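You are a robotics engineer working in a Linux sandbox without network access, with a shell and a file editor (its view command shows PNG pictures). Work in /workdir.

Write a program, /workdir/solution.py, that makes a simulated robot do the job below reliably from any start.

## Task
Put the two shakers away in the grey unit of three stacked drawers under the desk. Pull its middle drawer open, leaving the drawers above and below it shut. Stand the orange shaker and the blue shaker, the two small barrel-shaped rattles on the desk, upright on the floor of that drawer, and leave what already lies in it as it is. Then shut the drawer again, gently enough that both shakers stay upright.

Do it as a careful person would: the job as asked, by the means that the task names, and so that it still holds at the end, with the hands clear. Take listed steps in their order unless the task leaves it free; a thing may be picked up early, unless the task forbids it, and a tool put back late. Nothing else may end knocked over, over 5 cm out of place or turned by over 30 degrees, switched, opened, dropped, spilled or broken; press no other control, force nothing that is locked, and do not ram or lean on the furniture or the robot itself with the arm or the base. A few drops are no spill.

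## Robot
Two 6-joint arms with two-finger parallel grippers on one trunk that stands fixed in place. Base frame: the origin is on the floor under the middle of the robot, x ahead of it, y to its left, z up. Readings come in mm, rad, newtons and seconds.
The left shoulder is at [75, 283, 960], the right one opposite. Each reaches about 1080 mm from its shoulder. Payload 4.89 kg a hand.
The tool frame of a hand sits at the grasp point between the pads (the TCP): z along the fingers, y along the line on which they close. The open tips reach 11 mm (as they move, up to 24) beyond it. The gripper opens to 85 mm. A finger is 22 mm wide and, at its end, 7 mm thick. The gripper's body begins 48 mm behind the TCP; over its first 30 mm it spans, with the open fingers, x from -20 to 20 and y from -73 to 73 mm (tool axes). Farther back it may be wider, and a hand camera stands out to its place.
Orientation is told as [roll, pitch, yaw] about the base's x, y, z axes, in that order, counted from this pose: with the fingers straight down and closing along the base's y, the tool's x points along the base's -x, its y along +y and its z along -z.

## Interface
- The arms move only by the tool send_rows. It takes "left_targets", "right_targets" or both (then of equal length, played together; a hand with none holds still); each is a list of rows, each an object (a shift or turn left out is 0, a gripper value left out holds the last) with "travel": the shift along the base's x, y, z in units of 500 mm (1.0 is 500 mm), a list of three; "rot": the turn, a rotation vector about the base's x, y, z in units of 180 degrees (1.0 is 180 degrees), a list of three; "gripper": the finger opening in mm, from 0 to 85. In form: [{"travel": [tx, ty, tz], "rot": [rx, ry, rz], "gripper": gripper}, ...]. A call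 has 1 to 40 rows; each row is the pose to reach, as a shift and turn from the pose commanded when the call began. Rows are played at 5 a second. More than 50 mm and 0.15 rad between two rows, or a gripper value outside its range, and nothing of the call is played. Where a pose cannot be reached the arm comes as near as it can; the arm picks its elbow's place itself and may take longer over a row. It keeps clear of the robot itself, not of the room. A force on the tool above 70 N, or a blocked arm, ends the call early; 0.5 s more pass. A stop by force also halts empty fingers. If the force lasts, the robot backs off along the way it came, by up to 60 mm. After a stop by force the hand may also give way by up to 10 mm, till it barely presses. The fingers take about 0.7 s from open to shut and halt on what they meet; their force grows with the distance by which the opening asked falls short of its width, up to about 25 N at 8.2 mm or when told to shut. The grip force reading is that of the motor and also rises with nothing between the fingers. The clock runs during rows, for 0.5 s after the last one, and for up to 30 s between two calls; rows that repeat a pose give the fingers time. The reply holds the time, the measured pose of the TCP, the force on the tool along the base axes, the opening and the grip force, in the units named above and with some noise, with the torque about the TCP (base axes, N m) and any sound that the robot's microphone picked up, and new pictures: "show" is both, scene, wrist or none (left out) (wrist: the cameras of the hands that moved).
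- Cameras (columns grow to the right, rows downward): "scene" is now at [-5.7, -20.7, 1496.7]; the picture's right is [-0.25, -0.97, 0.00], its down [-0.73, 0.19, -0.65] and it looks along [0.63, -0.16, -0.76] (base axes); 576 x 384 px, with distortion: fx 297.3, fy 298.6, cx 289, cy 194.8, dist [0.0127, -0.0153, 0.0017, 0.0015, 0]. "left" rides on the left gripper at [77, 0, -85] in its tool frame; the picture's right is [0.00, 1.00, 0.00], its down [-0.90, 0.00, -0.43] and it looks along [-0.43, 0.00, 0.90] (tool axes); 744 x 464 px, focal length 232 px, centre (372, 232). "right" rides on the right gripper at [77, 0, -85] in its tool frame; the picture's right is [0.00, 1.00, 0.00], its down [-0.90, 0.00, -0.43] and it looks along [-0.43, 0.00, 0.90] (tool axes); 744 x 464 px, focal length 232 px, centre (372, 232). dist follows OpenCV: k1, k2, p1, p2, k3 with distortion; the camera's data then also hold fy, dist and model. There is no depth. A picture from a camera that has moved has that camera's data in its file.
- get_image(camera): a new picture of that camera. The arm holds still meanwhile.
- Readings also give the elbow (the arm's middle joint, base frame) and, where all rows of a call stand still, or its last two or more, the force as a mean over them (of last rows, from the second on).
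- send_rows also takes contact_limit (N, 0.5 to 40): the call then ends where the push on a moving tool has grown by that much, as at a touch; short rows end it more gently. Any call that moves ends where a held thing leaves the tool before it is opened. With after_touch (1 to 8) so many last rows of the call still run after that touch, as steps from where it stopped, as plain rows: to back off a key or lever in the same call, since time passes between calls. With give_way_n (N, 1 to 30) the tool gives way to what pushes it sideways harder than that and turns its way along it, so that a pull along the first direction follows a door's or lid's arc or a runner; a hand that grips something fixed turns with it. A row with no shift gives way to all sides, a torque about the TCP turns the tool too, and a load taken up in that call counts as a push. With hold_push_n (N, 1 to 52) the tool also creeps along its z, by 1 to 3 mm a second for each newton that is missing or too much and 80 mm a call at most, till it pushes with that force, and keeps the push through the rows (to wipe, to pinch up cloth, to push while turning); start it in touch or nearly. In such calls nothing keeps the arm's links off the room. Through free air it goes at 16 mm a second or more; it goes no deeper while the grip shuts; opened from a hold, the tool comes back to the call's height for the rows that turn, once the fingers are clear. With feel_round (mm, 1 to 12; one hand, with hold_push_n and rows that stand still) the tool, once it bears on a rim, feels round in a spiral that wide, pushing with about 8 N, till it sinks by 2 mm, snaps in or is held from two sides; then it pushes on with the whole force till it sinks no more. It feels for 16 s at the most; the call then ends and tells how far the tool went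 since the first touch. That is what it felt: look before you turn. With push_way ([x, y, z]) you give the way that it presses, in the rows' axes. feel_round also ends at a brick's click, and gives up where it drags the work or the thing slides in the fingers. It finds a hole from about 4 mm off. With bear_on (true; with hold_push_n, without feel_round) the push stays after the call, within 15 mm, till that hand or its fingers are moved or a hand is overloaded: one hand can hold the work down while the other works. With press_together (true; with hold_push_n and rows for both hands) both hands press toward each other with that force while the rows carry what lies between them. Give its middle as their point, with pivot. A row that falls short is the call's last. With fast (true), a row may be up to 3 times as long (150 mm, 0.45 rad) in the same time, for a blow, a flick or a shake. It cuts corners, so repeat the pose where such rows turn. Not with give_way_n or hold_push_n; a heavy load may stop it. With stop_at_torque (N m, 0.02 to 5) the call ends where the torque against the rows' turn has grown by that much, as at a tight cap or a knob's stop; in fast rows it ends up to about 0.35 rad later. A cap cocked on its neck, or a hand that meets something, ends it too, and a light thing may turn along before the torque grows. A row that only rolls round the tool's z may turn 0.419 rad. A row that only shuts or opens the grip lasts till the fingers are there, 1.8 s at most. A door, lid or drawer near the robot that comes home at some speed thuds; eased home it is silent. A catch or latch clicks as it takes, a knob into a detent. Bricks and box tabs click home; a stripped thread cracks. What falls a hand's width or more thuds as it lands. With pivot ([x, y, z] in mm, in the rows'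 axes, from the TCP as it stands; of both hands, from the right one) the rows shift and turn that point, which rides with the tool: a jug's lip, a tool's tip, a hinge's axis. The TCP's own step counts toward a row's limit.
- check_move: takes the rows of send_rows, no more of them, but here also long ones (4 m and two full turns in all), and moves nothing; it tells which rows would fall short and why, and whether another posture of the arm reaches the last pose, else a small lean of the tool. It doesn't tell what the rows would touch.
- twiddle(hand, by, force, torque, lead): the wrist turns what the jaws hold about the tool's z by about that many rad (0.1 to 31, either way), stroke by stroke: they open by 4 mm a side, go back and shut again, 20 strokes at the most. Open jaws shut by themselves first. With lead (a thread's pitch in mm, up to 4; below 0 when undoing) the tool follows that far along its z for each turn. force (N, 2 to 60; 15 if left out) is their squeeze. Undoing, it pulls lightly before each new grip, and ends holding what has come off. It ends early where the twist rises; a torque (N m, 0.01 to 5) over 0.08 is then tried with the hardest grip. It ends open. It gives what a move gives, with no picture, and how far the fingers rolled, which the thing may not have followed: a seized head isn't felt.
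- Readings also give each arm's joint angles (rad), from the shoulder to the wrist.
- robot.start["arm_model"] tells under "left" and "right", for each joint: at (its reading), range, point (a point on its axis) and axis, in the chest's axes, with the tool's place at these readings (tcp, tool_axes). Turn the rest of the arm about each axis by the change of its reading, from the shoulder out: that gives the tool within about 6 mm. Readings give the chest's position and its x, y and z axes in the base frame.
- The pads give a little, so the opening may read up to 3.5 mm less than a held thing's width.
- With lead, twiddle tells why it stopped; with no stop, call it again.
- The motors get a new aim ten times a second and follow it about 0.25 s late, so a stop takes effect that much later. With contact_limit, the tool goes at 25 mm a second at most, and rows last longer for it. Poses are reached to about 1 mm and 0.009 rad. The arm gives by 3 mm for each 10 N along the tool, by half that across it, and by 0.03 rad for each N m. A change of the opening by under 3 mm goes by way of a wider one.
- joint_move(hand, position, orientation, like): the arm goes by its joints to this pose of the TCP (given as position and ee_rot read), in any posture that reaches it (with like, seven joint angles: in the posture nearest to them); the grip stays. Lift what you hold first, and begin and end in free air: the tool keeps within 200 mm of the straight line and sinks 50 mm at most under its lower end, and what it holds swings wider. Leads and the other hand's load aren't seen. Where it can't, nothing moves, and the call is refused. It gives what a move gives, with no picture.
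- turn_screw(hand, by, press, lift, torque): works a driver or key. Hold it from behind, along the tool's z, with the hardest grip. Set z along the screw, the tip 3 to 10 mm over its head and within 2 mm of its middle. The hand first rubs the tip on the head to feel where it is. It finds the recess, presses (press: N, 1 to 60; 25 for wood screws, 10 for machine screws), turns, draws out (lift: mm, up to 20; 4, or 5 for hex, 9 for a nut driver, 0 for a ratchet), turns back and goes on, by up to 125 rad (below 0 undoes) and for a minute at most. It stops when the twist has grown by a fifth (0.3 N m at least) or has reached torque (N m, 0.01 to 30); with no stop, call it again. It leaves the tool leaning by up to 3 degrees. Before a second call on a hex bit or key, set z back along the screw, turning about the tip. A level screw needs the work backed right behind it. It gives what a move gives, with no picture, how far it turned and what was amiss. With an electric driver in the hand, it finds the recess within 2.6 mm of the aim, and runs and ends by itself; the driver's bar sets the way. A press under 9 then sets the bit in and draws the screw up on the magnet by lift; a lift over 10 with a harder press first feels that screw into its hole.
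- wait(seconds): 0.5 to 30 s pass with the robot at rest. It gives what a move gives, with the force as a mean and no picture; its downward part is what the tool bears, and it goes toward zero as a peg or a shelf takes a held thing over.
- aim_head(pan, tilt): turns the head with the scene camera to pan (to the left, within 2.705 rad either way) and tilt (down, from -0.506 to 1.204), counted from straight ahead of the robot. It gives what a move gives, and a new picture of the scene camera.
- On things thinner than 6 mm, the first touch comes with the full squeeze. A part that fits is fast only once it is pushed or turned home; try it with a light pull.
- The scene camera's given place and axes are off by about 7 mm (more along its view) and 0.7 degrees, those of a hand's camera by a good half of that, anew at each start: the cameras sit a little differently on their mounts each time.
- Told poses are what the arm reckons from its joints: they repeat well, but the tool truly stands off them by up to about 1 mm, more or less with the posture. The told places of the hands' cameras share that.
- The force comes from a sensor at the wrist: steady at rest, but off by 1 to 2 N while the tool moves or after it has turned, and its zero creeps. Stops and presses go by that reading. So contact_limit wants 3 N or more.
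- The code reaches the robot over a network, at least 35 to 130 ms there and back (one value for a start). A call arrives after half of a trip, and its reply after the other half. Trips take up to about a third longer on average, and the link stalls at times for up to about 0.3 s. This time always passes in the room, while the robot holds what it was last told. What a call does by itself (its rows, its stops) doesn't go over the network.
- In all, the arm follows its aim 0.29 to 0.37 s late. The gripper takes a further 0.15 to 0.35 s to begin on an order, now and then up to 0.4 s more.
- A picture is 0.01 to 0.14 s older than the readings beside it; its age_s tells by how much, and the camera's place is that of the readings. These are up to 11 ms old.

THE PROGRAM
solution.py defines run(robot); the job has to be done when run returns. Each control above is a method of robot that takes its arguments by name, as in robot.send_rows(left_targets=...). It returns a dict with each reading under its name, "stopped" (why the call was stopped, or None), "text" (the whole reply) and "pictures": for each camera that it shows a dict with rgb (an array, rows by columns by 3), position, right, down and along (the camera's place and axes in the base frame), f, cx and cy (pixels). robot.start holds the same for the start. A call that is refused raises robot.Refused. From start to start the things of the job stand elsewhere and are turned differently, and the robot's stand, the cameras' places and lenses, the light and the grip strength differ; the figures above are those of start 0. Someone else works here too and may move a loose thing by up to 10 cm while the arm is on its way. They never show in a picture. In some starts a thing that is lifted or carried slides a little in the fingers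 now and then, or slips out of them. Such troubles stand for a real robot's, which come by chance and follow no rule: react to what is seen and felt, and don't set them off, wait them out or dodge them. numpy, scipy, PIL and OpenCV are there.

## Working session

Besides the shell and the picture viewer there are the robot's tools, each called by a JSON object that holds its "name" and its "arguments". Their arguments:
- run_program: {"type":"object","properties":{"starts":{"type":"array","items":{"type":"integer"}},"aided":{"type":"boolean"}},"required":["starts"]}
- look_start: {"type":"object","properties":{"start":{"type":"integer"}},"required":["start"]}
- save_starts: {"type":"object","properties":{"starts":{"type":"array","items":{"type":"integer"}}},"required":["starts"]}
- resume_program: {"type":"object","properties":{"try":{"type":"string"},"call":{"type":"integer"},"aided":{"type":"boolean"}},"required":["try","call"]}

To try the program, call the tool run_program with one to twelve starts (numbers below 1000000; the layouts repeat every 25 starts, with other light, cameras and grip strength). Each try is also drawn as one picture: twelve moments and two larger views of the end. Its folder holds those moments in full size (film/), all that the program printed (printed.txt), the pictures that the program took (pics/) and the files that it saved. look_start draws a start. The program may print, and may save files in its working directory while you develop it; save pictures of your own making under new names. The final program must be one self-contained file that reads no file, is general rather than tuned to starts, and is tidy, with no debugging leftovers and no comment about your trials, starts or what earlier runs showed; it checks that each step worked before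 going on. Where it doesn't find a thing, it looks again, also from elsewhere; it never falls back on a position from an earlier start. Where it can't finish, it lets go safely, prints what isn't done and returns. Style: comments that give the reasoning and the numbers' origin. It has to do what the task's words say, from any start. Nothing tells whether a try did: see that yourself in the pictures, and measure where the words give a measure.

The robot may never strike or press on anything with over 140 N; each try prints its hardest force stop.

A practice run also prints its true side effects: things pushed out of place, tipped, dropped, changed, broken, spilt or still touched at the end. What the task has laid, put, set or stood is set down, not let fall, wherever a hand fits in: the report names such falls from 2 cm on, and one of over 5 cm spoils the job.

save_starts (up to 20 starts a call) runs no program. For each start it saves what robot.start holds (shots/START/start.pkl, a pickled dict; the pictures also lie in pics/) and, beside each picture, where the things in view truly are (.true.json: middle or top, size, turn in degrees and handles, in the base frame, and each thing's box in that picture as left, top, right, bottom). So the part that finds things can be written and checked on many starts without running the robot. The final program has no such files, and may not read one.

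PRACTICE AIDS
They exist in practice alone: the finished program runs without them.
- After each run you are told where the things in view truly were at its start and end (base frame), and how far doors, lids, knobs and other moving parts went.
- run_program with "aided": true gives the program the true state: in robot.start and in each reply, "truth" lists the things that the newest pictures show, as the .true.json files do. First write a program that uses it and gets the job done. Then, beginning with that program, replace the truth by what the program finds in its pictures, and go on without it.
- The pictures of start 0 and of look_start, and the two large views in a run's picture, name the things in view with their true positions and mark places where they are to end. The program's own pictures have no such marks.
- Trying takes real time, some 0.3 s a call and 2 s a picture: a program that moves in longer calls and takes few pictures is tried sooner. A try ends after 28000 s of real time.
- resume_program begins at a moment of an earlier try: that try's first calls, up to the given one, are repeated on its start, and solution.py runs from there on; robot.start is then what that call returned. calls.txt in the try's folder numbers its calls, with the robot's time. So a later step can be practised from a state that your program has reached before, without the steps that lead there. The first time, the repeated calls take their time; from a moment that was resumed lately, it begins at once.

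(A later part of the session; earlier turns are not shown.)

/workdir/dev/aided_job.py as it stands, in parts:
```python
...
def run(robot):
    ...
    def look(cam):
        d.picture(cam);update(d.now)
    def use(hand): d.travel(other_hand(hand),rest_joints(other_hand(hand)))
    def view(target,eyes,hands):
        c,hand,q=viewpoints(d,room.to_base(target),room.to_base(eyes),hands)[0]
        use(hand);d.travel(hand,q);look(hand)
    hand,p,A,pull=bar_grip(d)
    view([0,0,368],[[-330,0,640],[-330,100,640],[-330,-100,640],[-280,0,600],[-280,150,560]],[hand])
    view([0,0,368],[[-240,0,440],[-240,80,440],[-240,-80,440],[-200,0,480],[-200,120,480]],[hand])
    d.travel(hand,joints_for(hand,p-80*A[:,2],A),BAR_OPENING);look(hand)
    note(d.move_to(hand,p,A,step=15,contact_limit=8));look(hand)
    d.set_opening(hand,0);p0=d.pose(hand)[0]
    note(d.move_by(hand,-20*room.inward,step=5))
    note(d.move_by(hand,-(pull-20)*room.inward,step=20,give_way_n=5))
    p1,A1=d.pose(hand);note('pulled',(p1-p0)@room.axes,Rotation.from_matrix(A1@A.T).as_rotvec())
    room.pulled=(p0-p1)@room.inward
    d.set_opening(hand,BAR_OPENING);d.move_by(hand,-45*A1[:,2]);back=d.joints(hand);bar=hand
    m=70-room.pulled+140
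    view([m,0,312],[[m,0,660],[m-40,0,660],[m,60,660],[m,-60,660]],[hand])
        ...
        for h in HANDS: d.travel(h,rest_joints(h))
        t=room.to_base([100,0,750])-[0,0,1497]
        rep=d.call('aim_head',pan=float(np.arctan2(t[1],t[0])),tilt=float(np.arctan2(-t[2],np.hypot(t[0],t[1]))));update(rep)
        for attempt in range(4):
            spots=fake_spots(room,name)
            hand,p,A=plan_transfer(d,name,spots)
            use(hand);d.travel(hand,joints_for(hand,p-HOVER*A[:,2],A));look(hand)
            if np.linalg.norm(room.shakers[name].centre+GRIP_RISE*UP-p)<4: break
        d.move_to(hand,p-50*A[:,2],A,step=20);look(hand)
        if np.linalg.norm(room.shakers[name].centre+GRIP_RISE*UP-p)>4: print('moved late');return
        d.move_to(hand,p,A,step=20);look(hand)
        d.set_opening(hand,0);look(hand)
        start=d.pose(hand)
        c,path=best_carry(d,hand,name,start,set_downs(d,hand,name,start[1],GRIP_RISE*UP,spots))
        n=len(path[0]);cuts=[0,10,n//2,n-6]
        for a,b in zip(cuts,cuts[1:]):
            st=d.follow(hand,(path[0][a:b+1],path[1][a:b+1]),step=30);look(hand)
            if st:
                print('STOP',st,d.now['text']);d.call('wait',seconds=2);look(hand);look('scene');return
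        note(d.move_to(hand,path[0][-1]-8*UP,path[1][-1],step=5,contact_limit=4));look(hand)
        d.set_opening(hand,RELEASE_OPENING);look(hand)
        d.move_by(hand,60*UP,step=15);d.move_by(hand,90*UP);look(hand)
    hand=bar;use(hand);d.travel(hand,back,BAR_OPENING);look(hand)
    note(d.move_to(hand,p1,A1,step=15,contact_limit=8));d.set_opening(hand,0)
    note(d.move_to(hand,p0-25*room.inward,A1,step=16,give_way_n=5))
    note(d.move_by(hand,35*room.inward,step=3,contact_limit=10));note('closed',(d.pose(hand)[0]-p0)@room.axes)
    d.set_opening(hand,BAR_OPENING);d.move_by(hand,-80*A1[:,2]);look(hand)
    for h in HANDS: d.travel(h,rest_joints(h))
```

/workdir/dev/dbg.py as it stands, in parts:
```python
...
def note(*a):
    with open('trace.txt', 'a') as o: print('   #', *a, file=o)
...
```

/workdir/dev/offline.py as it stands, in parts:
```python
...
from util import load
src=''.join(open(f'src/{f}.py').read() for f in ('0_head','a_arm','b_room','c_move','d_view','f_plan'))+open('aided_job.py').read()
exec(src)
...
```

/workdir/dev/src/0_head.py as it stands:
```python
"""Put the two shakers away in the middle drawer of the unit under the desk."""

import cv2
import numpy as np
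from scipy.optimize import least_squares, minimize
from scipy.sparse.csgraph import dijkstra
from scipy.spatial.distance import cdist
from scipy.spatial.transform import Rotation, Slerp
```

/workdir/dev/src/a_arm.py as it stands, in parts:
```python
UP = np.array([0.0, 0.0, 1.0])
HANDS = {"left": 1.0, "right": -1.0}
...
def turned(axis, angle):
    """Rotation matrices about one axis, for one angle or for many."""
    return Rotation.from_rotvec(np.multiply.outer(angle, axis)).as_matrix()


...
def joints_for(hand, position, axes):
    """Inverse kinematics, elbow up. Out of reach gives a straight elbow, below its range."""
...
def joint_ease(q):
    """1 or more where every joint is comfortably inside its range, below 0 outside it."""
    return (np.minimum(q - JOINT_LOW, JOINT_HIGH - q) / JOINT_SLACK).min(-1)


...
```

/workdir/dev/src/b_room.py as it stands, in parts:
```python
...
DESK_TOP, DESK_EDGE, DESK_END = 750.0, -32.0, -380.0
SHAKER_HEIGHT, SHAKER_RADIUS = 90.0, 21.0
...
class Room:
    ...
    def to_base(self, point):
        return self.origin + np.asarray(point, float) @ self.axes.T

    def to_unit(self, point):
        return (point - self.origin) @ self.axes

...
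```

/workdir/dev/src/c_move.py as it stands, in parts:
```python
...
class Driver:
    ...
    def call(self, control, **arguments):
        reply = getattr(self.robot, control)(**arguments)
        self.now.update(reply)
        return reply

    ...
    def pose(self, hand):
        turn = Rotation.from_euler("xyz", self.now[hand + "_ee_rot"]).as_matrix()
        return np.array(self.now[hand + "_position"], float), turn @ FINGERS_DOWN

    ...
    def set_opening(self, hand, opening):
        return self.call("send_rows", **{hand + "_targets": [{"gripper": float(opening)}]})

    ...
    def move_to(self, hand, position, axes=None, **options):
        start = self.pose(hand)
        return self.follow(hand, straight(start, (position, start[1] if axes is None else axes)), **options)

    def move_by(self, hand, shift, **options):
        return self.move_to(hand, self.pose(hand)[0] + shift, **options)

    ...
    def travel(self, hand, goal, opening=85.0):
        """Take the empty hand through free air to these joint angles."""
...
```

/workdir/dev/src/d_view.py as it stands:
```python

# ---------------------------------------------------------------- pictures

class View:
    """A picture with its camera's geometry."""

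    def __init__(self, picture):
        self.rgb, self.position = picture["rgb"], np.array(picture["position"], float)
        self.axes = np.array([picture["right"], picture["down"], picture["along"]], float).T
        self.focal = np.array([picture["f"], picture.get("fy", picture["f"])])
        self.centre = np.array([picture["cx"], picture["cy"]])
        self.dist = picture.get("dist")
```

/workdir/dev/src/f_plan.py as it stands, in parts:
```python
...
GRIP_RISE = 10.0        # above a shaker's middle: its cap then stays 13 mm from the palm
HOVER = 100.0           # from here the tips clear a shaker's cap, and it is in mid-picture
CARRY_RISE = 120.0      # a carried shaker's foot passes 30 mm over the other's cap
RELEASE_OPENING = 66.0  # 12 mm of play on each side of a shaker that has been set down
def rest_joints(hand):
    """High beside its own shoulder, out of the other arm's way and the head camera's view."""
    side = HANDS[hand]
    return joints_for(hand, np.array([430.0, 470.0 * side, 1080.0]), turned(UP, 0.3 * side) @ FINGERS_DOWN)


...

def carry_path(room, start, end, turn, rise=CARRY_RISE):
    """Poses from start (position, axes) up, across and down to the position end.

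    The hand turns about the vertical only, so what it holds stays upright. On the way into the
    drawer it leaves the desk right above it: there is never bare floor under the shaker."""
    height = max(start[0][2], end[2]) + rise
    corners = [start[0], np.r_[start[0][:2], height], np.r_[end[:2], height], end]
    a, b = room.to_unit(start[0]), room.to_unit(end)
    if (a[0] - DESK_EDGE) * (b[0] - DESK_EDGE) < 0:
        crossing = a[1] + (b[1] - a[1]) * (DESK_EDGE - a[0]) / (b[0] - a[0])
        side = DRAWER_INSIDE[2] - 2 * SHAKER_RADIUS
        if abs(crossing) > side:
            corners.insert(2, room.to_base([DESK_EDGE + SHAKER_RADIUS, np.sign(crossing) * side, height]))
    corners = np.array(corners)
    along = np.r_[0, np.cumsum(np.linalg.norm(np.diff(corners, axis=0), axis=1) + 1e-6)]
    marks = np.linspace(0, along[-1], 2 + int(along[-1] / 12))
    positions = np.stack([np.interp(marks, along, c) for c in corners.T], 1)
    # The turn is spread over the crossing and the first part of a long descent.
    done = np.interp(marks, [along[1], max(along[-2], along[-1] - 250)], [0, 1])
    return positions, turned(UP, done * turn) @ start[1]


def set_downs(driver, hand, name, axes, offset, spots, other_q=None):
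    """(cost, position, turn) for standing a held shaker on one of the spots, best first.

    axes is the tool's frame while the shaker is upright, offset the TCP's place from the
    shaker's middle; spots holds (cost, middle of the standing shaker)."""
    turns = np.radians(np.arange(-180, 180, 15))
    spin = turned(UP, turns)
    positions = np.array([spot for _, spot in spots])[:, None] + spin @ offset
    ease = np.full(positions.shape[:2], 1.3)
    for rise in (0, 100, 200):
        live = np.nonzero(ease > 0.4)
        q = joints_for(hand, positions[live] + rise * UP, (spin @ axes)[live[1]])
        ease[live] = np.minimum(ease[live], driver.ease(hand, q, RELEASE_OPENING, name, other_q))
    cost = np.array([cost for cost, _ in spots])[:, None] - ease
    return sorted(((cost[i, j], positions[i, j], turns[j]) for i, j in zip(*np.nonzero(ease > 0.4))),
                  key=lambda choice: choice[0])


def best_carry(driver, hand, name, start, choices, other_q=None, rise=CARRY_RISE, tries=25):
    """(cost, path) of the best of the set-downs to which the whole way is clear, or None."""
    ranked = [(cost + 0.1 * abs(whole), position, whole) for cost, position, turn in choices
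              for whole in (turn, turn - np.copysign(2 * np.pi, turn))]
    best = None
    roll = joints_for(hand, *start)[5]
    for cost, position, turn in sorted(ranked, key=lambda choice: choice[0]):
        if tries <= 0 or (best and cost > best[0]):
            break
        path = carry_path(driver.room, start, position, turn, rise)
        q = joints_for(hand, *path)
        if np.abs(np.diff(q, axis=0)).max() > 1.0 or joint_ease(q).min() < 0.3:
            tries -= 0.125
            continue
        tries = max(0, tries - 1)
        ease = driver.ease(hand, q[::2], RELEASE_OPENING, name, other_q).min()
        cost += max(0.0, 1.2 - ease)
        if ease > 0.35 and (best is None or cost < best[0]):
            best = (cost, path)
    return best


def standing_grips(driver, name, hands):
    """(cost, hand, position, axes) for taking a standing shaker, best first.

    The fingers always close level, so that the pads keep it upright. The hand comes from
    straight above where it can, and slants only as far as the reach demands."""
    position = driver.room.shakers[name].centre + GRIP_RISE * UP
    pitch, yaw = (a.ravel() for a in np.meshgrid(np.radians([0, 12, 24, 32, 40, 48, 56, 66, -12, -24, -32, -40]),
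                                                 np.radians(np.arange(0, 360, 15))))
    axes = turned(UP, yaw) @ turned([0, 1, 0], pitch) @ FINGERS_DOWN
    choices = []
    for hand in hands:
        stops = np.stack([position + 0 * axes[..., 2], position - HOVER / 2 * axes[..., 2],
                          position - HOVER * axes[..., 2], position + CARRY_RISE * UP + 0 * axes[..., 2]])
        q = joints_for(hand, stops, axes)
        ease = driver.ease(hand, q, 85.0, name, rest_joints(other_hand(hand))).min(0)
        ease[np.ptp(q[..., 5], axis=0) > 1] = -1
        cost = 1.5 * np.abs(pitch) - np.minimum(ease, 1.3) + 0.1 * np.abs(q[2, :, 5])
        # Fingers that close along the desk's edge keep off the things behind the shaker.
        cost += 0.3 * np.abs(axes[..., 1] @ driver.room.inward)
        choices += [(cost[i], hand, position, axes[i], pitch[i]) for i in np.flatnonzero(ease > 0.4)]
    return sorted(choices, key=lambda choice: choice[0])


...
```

View /workdir/view/a.png

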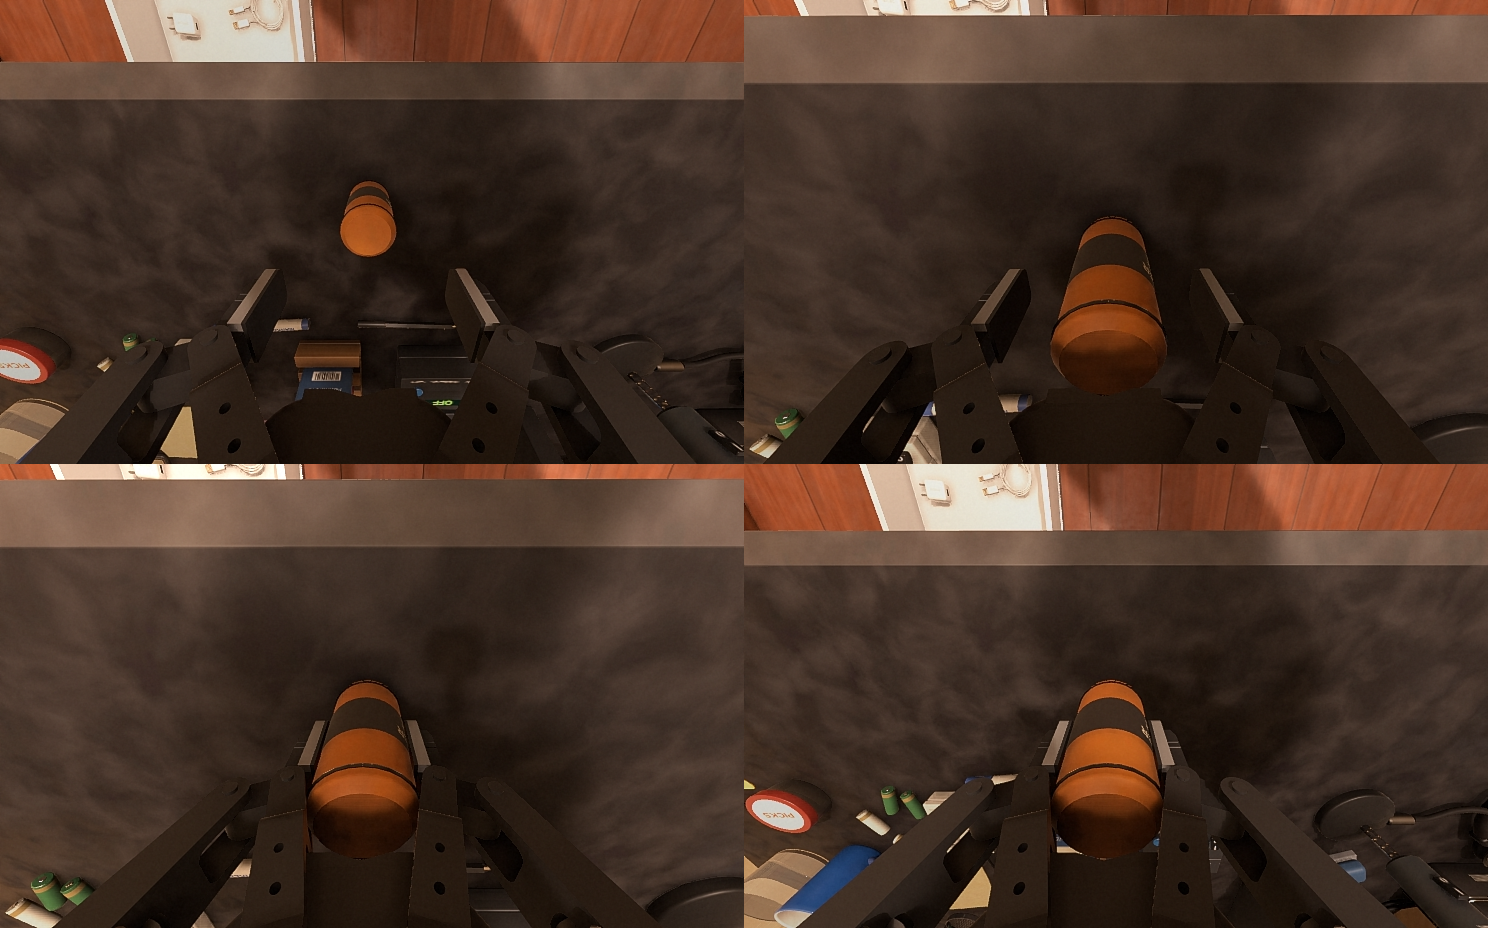

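```bash
cd /workdir; ls -l --time-style=full-iso runs/005_start*/{solution.py,film.png} | awk '{print $7,$9}'; cd dev; python3 - <<'E'
import re
s=open('src/f_plan.py').read()
a=s.index('def carry_path');b=s.index('def set_downs')
s=s[:a]+'''def through(corners, spacing=12.0):
    """Points along a polyline, their distances from its start, and those of the corners."""
    corners = np.array(corners)
    along = np.r_[0, np.cumsum(np.linalg.norm(np.diff(corners, axis=0), axis=1) + 1e-6)]
    marks = np.unique(np.r_[np.linspace(0, along[-1], 2 + int(along[-1] / spacing)), along])
    return np.stack([np.interp(marks, along, c) for c in corners.T], 1), marks, along


def carry_path(room, start, end, turn, lane, rise):
    """Poses from start (position, axes) up by rise, across and down to the position end.

    The hand turns about the vertical only, so what it holds stays upright. A shaker that slips
    must land where it can be taken again: it goes along the desk in a lane (a value of u) well
    behind the edge, and leaves the desk straight above the drawer."""
    a, b = room.to_unit(start[0]), room.to_unit(end)
    height = max(a[2], b[2]) + rise
    corners = [a, [a[0], a[1], height]]
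    if a[0] > DESK_EDGE > b[0]:
        door = np.clip(a[1], *np.clip([b[1] - 40, b[1] + 40], -90, 90))
        if lane is not None:
            corners += [[lane, a[1], height], [lane, door, height]]
        elif a[0] > 70:
            corners += [[70, door, height]]
        corners += [[min(a[0], 20), door, height], [max(b[0], -130), door, height]]
        # Past the desk's edge it sinks at once, and goes the rest of the way over the drawer.
        corners += [[b[0], b[1], b[2] + 190], b]
    else:
        corners += [[b[0], b[1], height], b]
    points, marks, along = through(corners)
    done = np.interp(marks, [along[1], along[-2]], [0, 1])
    return room.to_base(points), turned(UP, done * turn) @ start[1]


'''+s[b:]
a=s.index('def best_carry');b=s.index('def standing_grips')
s=s[:a]+'''def best_carry(driver, hand, name, start, choices, other_q=None, tries=25):
    """(cost, path) of the best of the set-downs to which the whole way is clear, or None."""
    room = driver.room
    ranked = [(cost + 0.1 * abs(whole), position, whole) for cost, position, turn in choices
              for whole in (turn, turn - np.copysign(2 * np.pi, turn))]
    # (extra cost, lane, rise): low and direct, low round the other shaker, or else over it.
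    ways = [(0.0, None, LOW_RISE), (0.1, 130, LOW_RISE), (0.1, 50, LOW_RISE), (0.15, 210, LOW_RISE),
            (0.3, 10, LOW_RISE), (1.5, None, HIGH_RISE)]
    others = np.array([s.centre for n, s in room.shakers.items() if n != name]).reshape(-1, 1, 3)
    best = None
    for cost, position, turn in sorted(ranked, key=lambda choice: choice[0]):
        if tries <= 0 or (best and cost > best[0]):
            break
        for extra, lane, rise in ways:
            if best and cost + extra > best[0]:
                break
            path = carry_path(room, start, position, turn, lane, rise)
            apart = np.abs(path[0] - GRIP_RISE * UP - others)
            if ((np.hypot(apart[..., 0], apart[..., 1]) < 2 * SHAKER_RADIUS + 15)
                    & (apart[..., 2] < SHAKER_HEIGHT + 15)).any():
                continue
            q = joints_for(hand, *path)
            if np.abs(np.diff(q, axis=0)).max() > 1.0 or joint_ease(q).min() < 0.3:
                tries -= 0.03
                continue
            tries -= 0.5
            ease = driver.ease(hand, q[::2], 2 * SHAKER_RADIUS, name, other_q).min()
            total = cost + extra + max(0.0, 1.0 - ease)
            if ease > 0.35 and (best is None or total < best[0]):
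                best = (total, path)
    return best


'''+s[b:]
s=s.replace("CARRY_RISE = 120.0      # a carried shaker's foot passes 30 mm over the other's cap","LOW_RISE = 20.0         # a carried shaker's foot clears a pen, and has not far to fall\nHIGH_RISE = 120.0       # its foot passes 30 mm over the other's cap")
s=s.replace("position + CARRY_RISE * UP","position + LOW_RISE * UP")
open('src/f_plan.py','w').write(s)
s=open('aided_job.py').read()
s=s.replace("""        d.move_to(hand,p-50*A[:,2],A,step=20);look(hand)
        if np.linalg.norm(room.shakers[name].centre+GRIP_RISE*UP-p)>4: print('moved late');return
        d.move_to(hand,p,A,step=20);look(hand)
        d.set_opening(hand,0);look(hand)
        start=d.pose(hand)
        c,path=best_carry(d,hand,name,start,set_downs(d,hand,name,start[1],GRIP_RISE*UP,spots))
        n=len(path[0]);cuts=[0,10,n//2,n-6]
""","""        d.move_to(hand,p,A,step=20);look(hand)
        if np.linalg.norm(room.shakers[name].centre+GRIP_RISE*UP-p)>4: print('moved late');return
        start=d.pose(hand)
        c,path=best_carry(d,hand,name,start,set_downs(d,hand,name,start[1],GRIP_RISE*UP,spots))
        d.set_opening(hand,0);look(hand)
        n=len(path[0]);cuts=[0,int(np.flatnonzero(room.to_unit(path[0])[:,0]<21)[0])+2,n-4]
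""").replace("""print('STOP',st,d.now['text']);d.call('wait',seconds=2);look(hand);look('scene');return""","""print('STOP',st,room.to_unit(d.pose(hand)[0]));d.set_opening(hand,85);d.call('wait',seconds=2);d.move_by(hand,100*UP);look(hand);look('scene');return""")
s=s.replace("step=5,contact_limit=4));look(hand)","step=5,contact_limit=4))").replace("d.move_by(hand,-80*A1[:,2]);look(hand)\n    for h in HANDS: d.travel(h,rest_joints(h))","d.move_by(hand,-80*A1[:,2]);look(hand)")
s=s.replace("note(d.move_to(hand,p,A,step=15,contact_limit=8));look(hand)","note(d.move_to(hand,p,A,step=15,contact_limit=8))")
open('aided_job.py','w').write(s)
E
python3 offline.py $(seq 0 24) 2>&1 | grep -v -E "moved|pulled|closed|bar grip" | tr '\n' ' ' | sed 's/start/\nstart/g; s/   # transfer//g; s/0000000000[0-9]*//g' | cut -c1-200
cat src/0_head.py src/a_arm.py src/b_room.py src/c_move.py src/d_view.py src/f_plan.py aided_job.py dbg.py > ../solution.py
```

```text
00:00:00.000000000 runs/005_start2/film.png
20:58:44.303571252 runs/005_start2/solution.py
00:00:00.000000000 runs/005_start4/film.png
20:58:44.206832708 runs/005_start4/solution.py
00:00:00.000000000 runs/005_start9/film.png
20:58:44.805567362 runs/005_start9/solution.py

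start 0  s0 right 0.0 -1.27 -2.47 [-245.  -60.  367.]  s1 left -32.0 -0.0 -2.43 [-105.   60.  367.]    calls 40 rows 451 cpu 5.4 
start 1  s0 left 0.0 -1.23 -2.43 [-245.  -40.  367.]  s1 right -12. -0.7 -2.58 [-105.  -20.  367.]    calls 39 rows 426 cpu 7.7 
start 2  s0 left 0.0 -0.86 -2.72 [-245.  -40.  367.]  s1 right -24. -0.63 -2.55 [-105.   60.  367.]    calls 39 rows 417 cpu 6.5 
start 3  s0 left 0.0 -1.2 -2.47 [-245.  -60.  367.]  s1 left -32.0 -0.37 -2.53 [-105.   60.  367.]    calls 40 rows 457 cpu 7.3 
start 4  s0 left 0.0 -1.3 -2.47 [-190.  -60.  367.]  s1 right -12. -0.97 -1.8 [-90. -40. 367.]    calls 40 rows 438 cpu 6.7 
start 5  s0 right -24. -0.64 -2.58 [-105.  -20.  367.]  s1 right -12. -0.97 -2.46 [-245.  -40.  367.]    calls 41 rows 470 cpu 8.6 
start 6  s0 left 0.0 -1.22 -2.47 [-245.  -60.  367.]  s1 left -32.0 -0.3 -2.53 [-105.   60.  367.]    calls 40 rows 445 cpu 5.8 
start 7  s0 left 0.0 -1.3 -2.47 [-190.  -60.  367.]  s1 right -12. -0.98 -1.8 [-90. -40. 367.]    calls 40 rows 447 cpu 7.1 
start 8  s0 right -32.0 -0.42 -2.53 [-105.  -20.  367.]  s1 right -12. -0.93 -2.52 [-245.  -60.  367.]    calls 39 rows 411 cpu 5.2 
start 9  s0 left 0.0 -1.24 -2.47 [-245.  -60.  367.]  s1 left -32.0 0.01 -2.48 [-105.  -20.  367.]    calls 39 rows 412 cpu 3.4 
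start 10  s0 left 0.0 -1.21 -2.43 [-245.  -40.  367.]  s1 right -24. -0.62 -2.55 [-105.   60.  367.]    calls 39 rows 422 cpu 4.5 
start 11  s0 left -32.0 -0.38 -2.53 [-105.   60.  367.]  s1 left 0.0 -1.2 -2.43 [-245.  -40.  367.]    calls 39 rows 408 cpu 6.0 
start 12  s0 right 0.0 -1.3 -2.31 [-245.  -40.  367.]  s1 right -12. -0.96 -2.58 [-105.  -20.  367.]    calls 39 rows 438 cpu 7.1 
start 13  s0 left 0.0 -1.23 -2.47 [-245.  -60.  367.]  s1 right -12. -0.92 -2.58 [-105.  -20.  367.]    calls 39 rows 418 cpu 5.6 
start 14  s0 left 0.0 -1.29 -2.47 [-190.  -60.  367.]  s1 right -12. -0.98 -1.8 [-90. -40. 367.]    calls 40 rows 437 cpu 7.8 
start 15  s0 left 0.0 -1.1 -2.73 [-245.  -60.  367.]  s1 right -24. -0.64 -2.55 [-105.  -20.  367.]    calls 39 rows 415 cpu 5.8 
start 16  s0 right -12. -0.94 -2.58 [-105.  -20.  367.]  s1 right -32.0 -0.36 -2.52 [-245.  -60.  367.]    calls 39 rows 407 cpu 5.1 
start 17  s0 left 0.0 -1.17 -1.97 [-245.  -20.  367.]  s1 right -12. -0.95 -2.58 [-105.  -20.  367.]    calls 39 rows 404 cpu 8.6 
start 18  s0 left 0.0 -1.22 -2.41 [-220.  -60.  367.]  s1 right -24. -0.63 -2.07 [-100.  -40.  367.]    calls 40 rows 455 cpu 4.9 
start 19  s0 left 0.0 -1.23 -2.47 [-245.  -60.  367.]  s1 left 48. 1.22 -2.02 [-105.   60.  367.]    calls 39 rows 429 cpu 4.7 
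start 20  s0 left 0.0 -0.57 -2.37 [-220.  -60.  367.]  s1 left 0.0 -1.23 -1.11 [-240.   20.  367.]    calls 39 rows 425 cpu 5.7 
start 21  s0 left 0.0 -1.22 -2.47 [-245.  -60.  367.]  s1 left -32.0 -0.36 -2.53 [-105.   60.  367.]    calls 40 rows 447 cpu 5.8 
start 22  s0 left 0.0 -1.21 -2.47 [-245.  -60.  367.]  s1 right -24. -0.62 -2.55 [-105.  -20.  367.]    calls 39 rows 441 cpu 5.0 
start 23  s0 left 0.0 -1.23 -2.47 [-245.  -60.  367.]  s1 right 40.0 0.01 -2.5 [-105.  -40.  367.]    calls 40 rows 448 cpu 5.5 
start 24  s0 left 0.0 -1.21 -2.47 [-245.  -60.  367.]  s1 right -12. -0.96 -2.58 [-105.  -20.  367.]    calls 40 rows 454 cpu 3.3 
```

{"name": "run_program", "arguments": {"starts": [9,0,3,5,11,14,18,19,20,23], "aided": true}}

```text
start 9: the program ran to its end; ended at 125 s after 62 calls; force stops 0; side effects: none; picture: runs/006_start9/film.png
truly, at the start (base frame, mm): middle drawer unit drawer middle [918.0, 268.0, 349.0], slid to 0.0 (shut 0.0, open 405.0); shaker middle [619.0, 405.0, 795.0], turned -135.0 degrees; shaker middle [1021.0, 73.0, 795.0], turned 83.0 degrees; pen middle [710.0, 575.0, 754.0], turned -48.0 degrees; copy button middle [751.0, 628.0, 805.0], slid to -0.0 (shut 0.0, open 2.0); drive middle [833.0, 536.0, 808.0], turned -45.0 degrees; dock switch middle [696.0, 682.0, 806.0], turned to -12.0 degrees (shut -12.0, open 12.0); drive middle [862.0, 566.0, 808.0], turned -45.0 degrees; marker middle [855.0, 429.0, 757.0], turned -41.0 degrees; drive dock middle [744.0, 674.0, 777.0], turned -45.0 degrees; drive rack middle [862.0, 566.0, 765.0], turned -45.0 degrees; drive middle [892.0, 596.0, 808.0], turned -45.0 degrees; charger switch middle [934.0, 420.0, 780.0], turned to -12.0 degrees (shut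 -12.0, open 12.0)
truly, at the end (base frame, mm): middle drawer unit drawer middle [918.0, 268.0, 349.0], slid to 0.0 (shut 0.0, open 405.0); top drawer unit drawer middle [920.0, 270.0, 504.0], slid to 0.0 (shut 0.0, open 405.0); bottom drawer unit drawer middle [916.0, 266.0, 126.0], slid to 0.0 (shut 0.0, open 405.0)
truly, parts that move: middle drawer unit drawer slides from 0 (shut) to 405 (open) mm: 0 at the start, 0 to 383.6 on the way, 0 at the end; copy button slides from 0 (shut) to 2 (open) mm: -0 at the start, -0 to -0 on the way, -0 at the end; dock switch turns from -12 (shut) to 12 (open) degrees: -12 at the start, -12 to -12 on the way, -12 at the end; charger switch turns from -12 (shut) to 12 (open) degrees: -12 at the start, -12 to -12 on the way, -12 at the end; top drawer unit drawer slides from 0 (shut) to 405 (open) mm: 0 at the start, 0 to 0 on the way, 0 at the end; bottom drawer unit drawer slides from 0 (shut) to 405 (open) mm: 0 at the start, 0 to 0 on the way, 0 at the end; microphone switch turns from -12 (shut) to 12 (open) degrees: -12 at the start, -12 to -12 on the way, -12 at the end

start 0: the program ran to its end; ended at 139 s after 63 calls; force stops 0; side effects: none; picture: runs/006_start0/film.png
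truly, at the start (base frame, mm): middle drawer unit drawer middle [918.0, 197.0, 349.0], slid to 0.0 (shut 0.0, open 405.0); shaker middle [764.0, 100.0, 795.0], turned 78.0 degrees; shaker middle [1018.0, 66.0, 795.0], turned -26.0 degrees; drive middle [833.0, 465.0, 808.0], turned -45.0 degrees; drive middle [863.0, 495.0, 808.0], turned -45.0 degrees; copy button middle [752.0, 557.0, 805.0], slid to -0.0 (shut 0.0, open 2.0); marker middle [855.0, 358.0, 757.0], turned -41.0 degrees; pen middle [710.0, 504.0, 754.0], turned -48.0 degrees; drive middle [892.0, 525.0, 808.0], turned -45.0 degrees; charger switch middle [934.0, 349.0, 780.0], turned to -12.0 degrees (shut -12.0, open 12.0); drive rack middle [863.0, 495.0, 765.0], turned -45.0 degrees; dock switch middle [696.0, 611.0, 806.0], turned to -12.0 degrees (shut -12.0, open 12.0); drive dock middle [744.0, 603.0, 777.0], turned -45.0 degrees; battery charger middle [978.0, 355.0, 765.0], turned -45.0 degrees; battery middle [1009.0, 278.0, 757.0], turned -37.0 degrees; battery middle [1026.0, 247.0, 757.0], turned -59.0 degrees
truly, at the end (base frame, mm): middle drawer unit drawer middle [918.0, 197.0, 349.0], slid to 0.0 (shut 0.0, open 405.0); shaker middle [922.0, 286.0, 357.0], turned 49.0 degrees; coiled cable middle [854.0, 223.0, 319.0], turned -34.0 degrees; top drawer unit drawer middle [921.0, 199.0, 504.0], slid to 0.0 (shut 0.0, open 405.0); microphone switch middle [513.0, 775.0, 866.0], turned to -12.0 degrees (shut -12.0, open 12.0); bottom drawer unit drawer middle [916.0, 195.0, 126.0], slid to 0.0 (shut 0.0, open 405.0); microphone middle [520.0, 803.0, 862.0], turned -45.0 degrees; pen middle [710.0, 504.0, 754.0], turned -48.0 degrees
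truly, parts that move: middle drawer unit drawer slides from 0 (shut) to 405 (open) mm: 0 at the start, 0 to 384.1 on the way, 0 at the end; copy button slides from 0 (shut) to 2 (open) mm: -0 at the start, -0 to -0 on the way, -0 at the end; charger switch turns from -12 (shut) to 12 (open) degrees: -12 at the start, -12 to -12 on the way, -12 at the end; dock switch turns from -12 (shut) to 12 (open) degrees: -12 at the start, -12 to -12 on the way, -12 at the end; top drawer unit drawer slides from 0 (shut) to 405 (open) mm: 0 at the start, 0 to 0 on the way, 0 at the end; bottom drawer unit drawer slides from 0 (shut) to 405 (open) mm: 0 at the start, 0 to 0 on the way, 0 at the end; microphone switch turns from -12 (shut) to 12 (open) degrees: -12 at the start, -12 to -12 on the way, -12 at the end

start 3: the program ran to its end; ended at 136 s after 63 calls; force stops 0; side effects: none; picture: runs/006_start3/film.png
truly, at the start (base frame, mm): middle drawer unit drawer middle [847.0, 268.0, 349.0], slid to 0.0 (shut 0.0, open 405.0); shaker middle [829.0, 112.0, 795.0], turned -53.0 degrees; shaker middle [919.0, 255.0, 795.0], turned -50.0 degrees; marker middle [784.0, 429.0, 757.0], turned -41.0 degrees; drive middle [762.0, 536.0, 808.0], turned -45.0 degrees; pen middle [640.0, 575.0, 754.0], turned -48.0 degrees; copy button middle [681.0, 627.0, 805.0], slid to -0.0 (shut 0.0, open 2.0); charger switch middle [864.0, 420.0, 780.0], turned to -12.0 degrees (shut -12.0, open 12.0); drive middle [792.0, 566.0, 808.0], turned -45.0 degrees; drive rack middle [792.0, 566.0, 765.0], turned -45.0 degrees; dock switch middle [625.0, 682.0, 806.0], turned to -12.0 degrees (shut -12.0, open 12.0); drive middle [822.0, 595.0, 808.0], turned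 -45.0 degrees; battery charger middle [907.0, 426.0, 765.0], turned -45.0 degrees; drive dock middle [674.0, 674.0, 777.0], turned -45.0 degrees; battery middle [938.0, 348.0, 757.0], turned -37.0 degrees; battery middle [955.0, 318.0, 757.0], turned -59.0 degrees
truly, at the end (base frame, mm): middle drawer unit drawer middle [847.0, 268.0, 349.0], slid to -0.0 (shut 0.0, open 405.0); shaker middle [852.0, 356.0, 357.0], turned -34.0 degrees; top drawer unit drawer middle [850.0, 270.0, 504.0], slid to 0.0 (shut 0.0, open 405.0); pen middle [640.0, 575.0, 754.0], turned -48.0 degrees; bottom drawer unit drawer middle [845.0, 265.0, 126.0], slid to 0.0 (shut 0.0, open 405.0); microphone switch middle [443.0, 846.0, 866.0], turned to -12.0 degrees (shut -12.0, open 12.0); drive middle [762.0, 536.0, 808.0], turned -45.0 degrees; drive dock middle [674.0, 674.0, 777.0], turned -45.0 degrees
truly, parts that move: middle drawer unit drawer slides from 0 (shut) to 405 (open) mm: 0 at the start, 0 to 384.1 on the way, -0 at the end; copy button slides from 0 (shut) to 2 (open) mm: -0 at the start, -0 to -0 on the way, -0 at the end; charger switch turns from -12 (shut) to 12 (open) degrees: -12 at the start, -12 to -12 on the way, -12 at the end; dock switch turns from -12 (shut) to 12 (open) degrees: -12 at the start, -12 to -12 on the way, -12 at the end; top drawer unit drawer slides from 0 (shut) to 405 (open) mm: 0 at the start, 0 to 0 on the way, 0 at the end; bottom drawer unit drawer slides from 0 (shut) to 405 (open) mm: 0 at the start, 0 to 0 on the way, 0 at the end; microphone switch turns from -12 (shut) to 12 (open) degrees: -12 at the start, -12 to -12 on the way, -12 at the end; second spring contact slides from 0 (shut) to 4 (open) mm: -0 at the start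, -0 to -0 on the way, -0 at the end

start 5: the program ran to its end; ended at 147 s after 64 calls; force stops 0; side effects: none; picture: runs/006_start5/film.png
truly, at the start (base frame, mm): middle drawer unit drawer middle [938.0, 90.0, 349.0], slid to 0.0 (shut 0.0, open 405.0); shaker middle [946.0, -28.0, 795.0], turned 67.0 degrees; shaker middle [927.0, -181.0, 795.0], turned 113.0 degrees; marker middle [1008.0, 248.0, 757.0], turned -86.0 degrees; charger switch middle [1057.0, 186.0, 780.0], turned to -12.0 degrees (shut -12.0, open 12.0); drive middle [1068.0, 340.0, 808.0], turned -90.0 degrees
truly, at the end (base frame, mm): middle drawer unit drawer middle [938.0, 90.0, 349.0], slid to -0.0 (shut 0.0, open 405.0); top drawer unit drawer middle [942.0, 90.0, 504.0], slid to 0.0 (shut 0.0, open 405.0); bottom drawer unit drawer middle [935.0, 90.0, 126.0], slid to 0.0 (shut 0.0, open 405.0)
truly, parts that move: middle drawer unit drawer slides from 0 (shut) to 405 (open) mm: 0 at the start, 0 to 384.5 on the way, -0 at the end; charger switch turns from -12 (shut) to 12 (open) degrees: -12 at the start, -12 to -12 on the way, -12 at the end; top drawer unit drawer slides from 0 (shut) to 405 (open) mm: 0 at the start, 0 to 0 on the way, 0 at the end; bottom drawer unit drawer slides from 0 (shut) to 405 (open) mm: 0 at the start, 0 to 0 on the way, 0 at the end; second spring contact slides from 0 (shut) to 4 (open) mm: -0 at the start, -0 to -0 on the way, -0 at the end; first spring contact slides from 0 (shut) to 4 (open) mm: -0 at the start, -0 to -0 on the way, -0 at the end

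start 11: the program ran to its end; ended at 129 s after 62 calls; force stops 0; side effects: none; picture: runs/006_start11/film.png
truly, at the start (base frame, mm): middle drawer unit drawer middle [953.0, 232.0, 349.0], slid to 0.0 (shut 0.0, open 405.0); shaker middle [804.0, 316.0, 795.0], turned -107.0 degrees; shaker middle [828.0, 95.0, 795.0], turned -144.0 degrees; pen middle [746.0, 539.0, 754.0], turned -48.0 degrees; dock switch middle [731.0, 647.0, 806.0], turned to -12.0 degrees (shut -12.0, open 12.0); drive middle [868.0, 501.0, 808.0], turned -45.0 degrees; marker middle [890.0, 393.0, 757.0], turned -41.0 degrees; drive dock middle [780.0, 638.0, 777.0], turned -45.0 degrees; drive middle [898.0, 530.0, 808.0], turned -45.0 degrees; drive rack middle [898.0, 530.0, 765.0], turned -45.0 degrees; drive middle [928.0, 560.0, 808.0], turned -45.0 degrees; charger switch middle [970.0, 384.0, 780.0], turned to -12.0 degrees (shut -12.0, open 12.0)
truly, at the end (base frame, mm): middle drawer unit drawer middle [953.0, 232.0, 349.0], slid to -0.0 (shut 0.0, open 405.0); top drawer unit drawer middle [956.0, 235.0, 504.0], slid to 0.0 (shut 0.0, open 405.0); bottom drawer unit drawer middle [951.0, 230.0, 126.0], slid to 0.0 (shut 0.0, open 405.0)
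truly, parts that move: middle drawer unit drawer slides from 0 (shut) to 405 (open) mm: 0 at the start, 0 to 383.4 on the way, -0 at the end; dock switch turns from -12 (shut) to 12 (open) degrees: -12 at the start, -12 to -12 on the way, -12 at the end; charger switch turns from -12 (shut) to 12 (open) degrees: -12 at the start, -12 to -12 on the way, -12 at the end; top drawer unit drawer slides from 0 (shut) to 405 (open) mm: 0 at the start, 0 to 0 on the way, 0 at the end; bottom drawer unit drawer slides from 0 (shut) to 405 (open) mm: 0 at the start, 0 to 0 on the way, 0 at the end; microphone switch turns from -12 (shut) to 12 (open) degrees: -12 at the start, -12 to -12 on the way, -12 at the end; copy button slides from 0 (shut) to 2 (open) mm: -0 at the start, -0 to -0 on the way, -0 at the end

start 14: the program ran to its end; ended at 136 s after 63 calls; force stops 0; side effects: none; picture: runs/006_start14/film.png
truly, at the start (base frame, mm): middle drawer unit drawer middle [888.0, 40.0, 349.0], slid to 0.0 (shut 0.0, open 405.0); shaker middle [824.0, 206.0, 795.0], turned 33.0 degrees; shaker middle [721.0, -249.0, 795.0], turned 166.0 degrees; marker middle [958.0, 198.0, 757.0], turned -86.0 degrees; pen middle [959.0, 404.0, 754.0], turned -93.0 degrees; drive middle [1018.0, 290.0, 808.0], turned -90.0 degrees
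truly, at the end (base frame, mm): middle drawer unit drawer middle [888.0, 40.0, 349.0], slid to -0.0 (shut 0.0, open 405.0); top drawer unit drawer middle [892.0, 40.0, 504.0], slid to 0.0 (shut 0.0, open 405.0); bottom drawer unit drawer middle [885.0, 40.0, 126.0], slid to 0.0 (shut 0.0, open 405.0)
truly, parts that move: middle drawer unit drawer slides from 0 (shut) to 405 (open) mm: 0 at the start, 0 to 329.9 on the way, -0 at the end; top drawer unit drawer slides from 0 (shut) to 405 (open) mm: 0 at the start, 0 to 0 on the way, 0 at the end; bottom drawer unit drawer slides from 0 (shut) to 405 (open) mm: 0 at the start, 0 to 0 on the way, 0 at the end; copy button slides from 0 (shut) to 2 (open) mm: -0 at the start, -0 to -0 on the way, -0 at the end; dock switch turns from -12 (shut) to 12 (open) degrees: -12 at the start, -12 to -12 on the way, -12 at the end; charger switch turns from -12 (shut) to 12 (open) degrees: -12 at the start, -12 to -12 on the way, -12 at the end; first spring contact slides from 0 (shut) to 4 (open) mm: -0 at the start, -0 to -0 on the way, -0 at the end; second spring contact slides from 0 (shut) to 4 (open) mm: -0 at the start, -0 to -0 on the way, -0 at the end

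start 18: the program ran to its end; ended at 138 s after 63 calls; force stops 0; side effects: none; picture: runs/006_start18/film.png
truly, at the start (base frame, mm): middle drawer unit drawer middle [883.0, 303.0, 349.0], slid to 0.0 (shut 0.0, open 405.0); shaker middle [904.0, 242.0, 795.0], turned 86.0 degrees; shaker middle [915.0, 52.0, 795.0], turned -139.0 degrees; drive middle [798.0, 571.0, 808.0], turned -45.0 degrees; marker middle [820.0, 464.0, 757.0], turned -41.0 degrees; pen middle [675.0, 610.0, 754.0], turned -48.0 degrees; drive middle [827.0, 601.0, 808.0], turned -45.0 degrees; copy button middle [716.0, 663.0, 805.0], slid to -0.0 (shut 0.0, open 2.0); charger switch middle [899.0, 455.0, 780.0], turned to -12.0 degrees (shut -12.0, open 12.0); drive rack middle [827.0, 601.0, 765.0], turned -45.0 degrees; drive middle [857.0, 631.0, 808.0], turned -45.0 degrees; dock switch middle [661.0, 717.0, 806.0], turned to -12.0 degrees (shut -12.0, open 12.0); battery charger middle [942.0, 461.0, 765.0], turned -45.0 degrees; drive dock middle [709.0, 709.0, 777.0], turned -45.0 degrees; battery middle [974.0, 384.0, 757.0], turned -37.0 degrees; battery middle [990.0, 354.0, 757.0], turned -59.0 degrees
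truly, at the end (base frame, mm): middle drawer unit drawer middle [883.0, 303.0, 349.0], slid to -0.0 (shut 0.0, open 405.0); top drawer unit drawer middle [885.0, 305.0, 504.0], slid to 0.0 (shut 0.0, open 405.0); bottom drawer unit drawer middle [880.0, 301.0, 126.0], slid to 0.0 (shut 0.0, open 405.0)
truly, parts that move: middle drawer unit drawer slides from 0 (shut) to 405 (open) mm: 0 at the start, 0 to 359.6 on the way, -0 at the end; copy button slides from 0 (shut) to 2 (open) mm: -0 at the start, -0 to -0 on the way, -0 at the end; charger switch turns from -12 (shut) to 12 (open) degrees: -12 at the start, -12 to -12 on the way, -12 at the end; dock switch turns from -12 (shut) to 12 (open) degrees: -12 at the start, -12 to -12 on the way, -12 at the end; top drawer unit drawer slides from 0 (shut) to 405 (open) mm: 0 at the start, 0 to 0 on the way, 0 at the end; bottom drawer unit drawer slides from 0 (shut) to 405 (open) mm: 0 at the start, 0 to 0 on the way, 0 at the end; second spring contact slides from 0 (shut) to 4 (open) mm: -0 at the start, -0 to -0 on the way, -0 at the end; first spring contact slides from 0 (shut) to 4 (open) mm: -0 at the start, -0 to -0 on the way, -0 at the end

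start 19: the program ran to its end; ended at 132 s after 62 calls; force stops 0; side effects: none; picture: runs/006_start19/film.png
truly, at the start (base frame, mm): middle drawer unit drawer middle [918.0, 268.0, 349.0], slid to 0.0 (shut 0.0, open 405.0); shaker middle [612.0, 336.0, 795.0], turned 7.0 degrees; shaker middle [1062.0, 93.0, 795.0], turned 167.0 degrees; marker middle [855.0, 429.0, 757.0], turned -41.0 degrees; pen middle [710.0, 575.0, 754.0], turned -48.0 degrees; drive middle [833.0, 536.0, 808.0], turned -45.0 degrees; copy button middle [752.0, 627.0, 805.0], slid to -0.0 (shut 0.0, open 2.0); charger switch middle [934.0, 420.0, 780.0], turned to -12.0 degrees (shut -12.0, open 12.0); drive middle [863.0, 566.0, 808.0], turned -45.0 degrees
truly, at the end (base frame, mm): middle drawer unit drawer middle [918.0, 268.0, 349.0], slid to 0.0 (shut 0.0, open 405.0); top drawer unit drawer middle [921.0, 270.0, 504.0], slid to 0.0 (shut 0.0, open 405.0); bottom drawer unit drawer middle [916.0, 265.0, 126.0], slid to 0.0 (shut 0.0, open 405.0)
truly, parts that move: middle drawer unit drawer slides from 0 (shut) to 405 (open) mm: 0 at the start, 0 to 384.6 on the way, 0 at the end; copy button slides from 0 (shut) to 2 (open) mm: -0 at the start, -0 to -0 on the way, -0 at the end; charger switch turns from -12 (shut) to 12 (open) degrees: -12 at the start, -12 to -12 on the way, -12 at the end; top drawer unit drawer slides from 0 (shut) to 405 (open) mm: 0 at the start, 0 to 0 on the way, 0 at the end; bottom drawer unit drawer slides from 0 (shut) to 405 (open) mm: 0 at the start, 0 to 0 on the way, 0 at the end; dock switch turns from -12 (shut) to 12 (open) degrees: -12 at the start, -12 to -12 on the way, -12 at the end; microphone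 switch turns from -12 (shut) to 12 (open) degrees: -12 at the start, -12 to -12 on the way, -12 at the end; second spring contact slides from 0 (shut) to 4 (open) mm: -0 at the start, -0 to -0 on the way, -0 at the end

start 20: the program ran to its end; ended at 129 s after 62 calls; force stops 0; side effects: none; picture: runs/006_start20/film.png
truly, at the start (base frame, mm): middle drawer unit drawer middle [883.0, 303.0, 349.0], slid to 0.0 (shut 0.0, open 405.0); shaker middle [769.0, 439.0, 795.0], turned 45.0 degrees; shaker middle [827.0, 377.0, 795.0], turned -92.0 degrees; copy button middle [716.0, 663.0, 805.0], slid to -0.0 (shut 0.0, open 2.0); dock switch middle [660.0, 718.0, 806.0], turned to -12.0 degrees (shut -12.0, open 12.0); pen middle [675.0, 610.0, 754.0], turned -48.0 degrees; drive middle [797.0, 572.0, 808.0], turned -45.0 degrees; drive dock middle [709.0, 709.0, 777.0], turned -45.0 degrees; drive middle [827.0, 601.0, 808.0], turned -45.0 degrees; drive middle [857.0, 631.0, 808.0], turned -45.0 degrees; drive rack middle [827.0, 601.0, 765.0], turned -45.0 degrees; marker middle [819.0, 464.0, 757.0], turned -41.0 degrees; microphone switch middle [478.0, 881.0, 866.0], turned to -12.0 degrees (shut -12.0, open 12.0); microphone middle [484.0, 909.0, 862.0], turned -45.0 degrees; charger switch middle [899.0, 455.0, 780.0], turned to -12.0 degrees (shut -12.0, open 12.0)
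truly, at the end (base frame, mm): middle drawer unit drawer middle [883.0, 303.0, 349.0], slid to -0.0 (shut 0.0, open 405.0); top drawer unit drawer middle [885.0, 306.0, 504.0], slid to 0.0 (shut 0.0, open 405.0); bottom drawer unit drawer middle [880.0, 301.0, 126.0], slid to 0.0 (shut 0.0, open 405.0)
truly, parts that move: middle drawer unit drawer slides from 0 (shut) to 405 (open) mm: 0 at the start, 0 to 359.7 on the way, -0 at the end; copy button slides from 0 (shut) to 2 (open) mm: -0 at the start, -0 to -0 on the way, -0 at the end; dock switch turns from -12 (shut) to 12 (open) degrees: -12 at the start, -12 to -12 on the way, -12 at the end; microphone switch turns from -12 (shut) to 12 (open) degrees: -12 at the start, -12 to -12 on the way, -12 at the end; charger switch turns from -12 (shut) to 12 (open) degrees: -12 at the start, -12 to -12 on the way, -12 at the end; top drawer unit drawer slides from 0 (shut) to 405 (open) mm: 0 at the start, 0 to 0 on the way, 0 at the end; bottom drawer unit drawer slides from 0 (shut) to 405 (open) mm: 0 at the start, 0 to 0 on the way, 0 at the end; first spring contact slides from 0 (shut) to 4 (open) mm: -0 at the start, -0 to -0 on the way, -0 at the end

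start 23: the program ran to its end; ended at 138 s after 63 calls; force stops 0; side effects: none; picture: runs/006_start23/film.png
truly, at the start (base frame, mm): middle drawer unit drawer middle [847.0, 268.0, 349.0], slid to 0.0 (shut 0.0, open 405.0); shaker middle [745.0, 338.0, 795.0], turned -55.0 degrees; shaker middle [1006.0, -23.0, 795.0], turned 83.0 degrees; marker middle [784.0, 429.0, 757.0], turned -41.0 degrees; drive middle [762.0, 536.0, 808.0], turned -45.0 degrees; charger switch middle [864.0, 420.0, 780.0], turned to -12.0 degrees (shut -12.0, open 12.0); drive middle [792.0, 566.0, 808.0], turned -45.0 degrees; second spring contact middle [915.0, 406.0, 776.0], slid to -0.0 (shut 0.0, open 4.0); battery charger middle [907.0, 426.0, 765.0], turned -45.0 degrees; drive rack middle [792.0, 566.0, 765.0], turned -45.0 degrees; pen middle [640.0, 575.0, 754.0], turned -48.0 degrees; drive middle [822.0, 595.0, 808.0], turned -45.0 degrees; battery middle [938.0, 348.0, 757.0], turned -37.0 degrees; copy button middle [681.0, 627.0, 805.0], slid to -0.0 (shut 0.0, open 2.0); battery middle [955.0, 318.0, 757.0], turned -59.0 degrees; drive dock middle [674.0, 674.0, 777.0], turned -45.0 degrees
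truly, at the end (base frame, mm): middle drawer unit drawer middle [847.0, 268.0, 349.0], slid to -0.0 (shut 0.0, open 405.0); shaker middle [838.0, 173.0, 357.0], turned 140.0 degrees; coiled cable middle [783.0, 294.0, 319.0], turned -34.0 degrees; top drawer unit drawer middle [850.0, 270.0, 504.0], slid to 0.0 (shut 0.0, open 405.0); plug charger middle [924.0, 187.0, 324.0], turned -50.0 degrees; pen middle [640.0, 575.0, 754.0], turned -48.0 degrees; bottom drawer unit drawer middle [845.0, 265.0, 126.0], slid to 0.0 (shut 0.0, open 405.0); microphone switch middle [443.0, 846.0, 866.0], turned to -12.0 degrees (shut -12.0, open 12.0); drive middle [762.0, 536.0, 808.0], turned -45.0 degrees; drive dock middle [674.0, 674.0, 777.0], turned -45.0 degrees
truly, parts that move: middle drawer unit drawer slides from 0 (shut) to 405 (open) mm: 0 at the start, 0 to 383.8 on the way, -0 at the end; charger switch turns from -12 (shut) to 12 (open) degrees: -12 at the start, -12 to -12 on the way, -12 at the end; second spring contact slides from 0 (shut) to 4 (open) mm: -0 at the start, -0 to -0 on the way, -0 at the end; copy button slides from 0 (shut) to 2 (open) mm: -0 at the start, -0 to -0 on the way, -0 at the end; dock switch turns from -12 (shut) to 12 (open) degrees: -12 at the start, -12 to -12 on the way, -12 at the end; microphone switch turns from -12 (shut) to 12 (open) degrees: -12 at the start, -12 to -12 on the way, -12 at the end; top drawer unit drawer slides from 0 (shut) to 405 (open) mm: 0 at the start, 0 to 0 on the way, 0 at the end; bottom drawer unit drawer slides from 0 (shut) to 405 (open) mm: 0 at the start, 0 to 0 on the way, 0 at the end
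```

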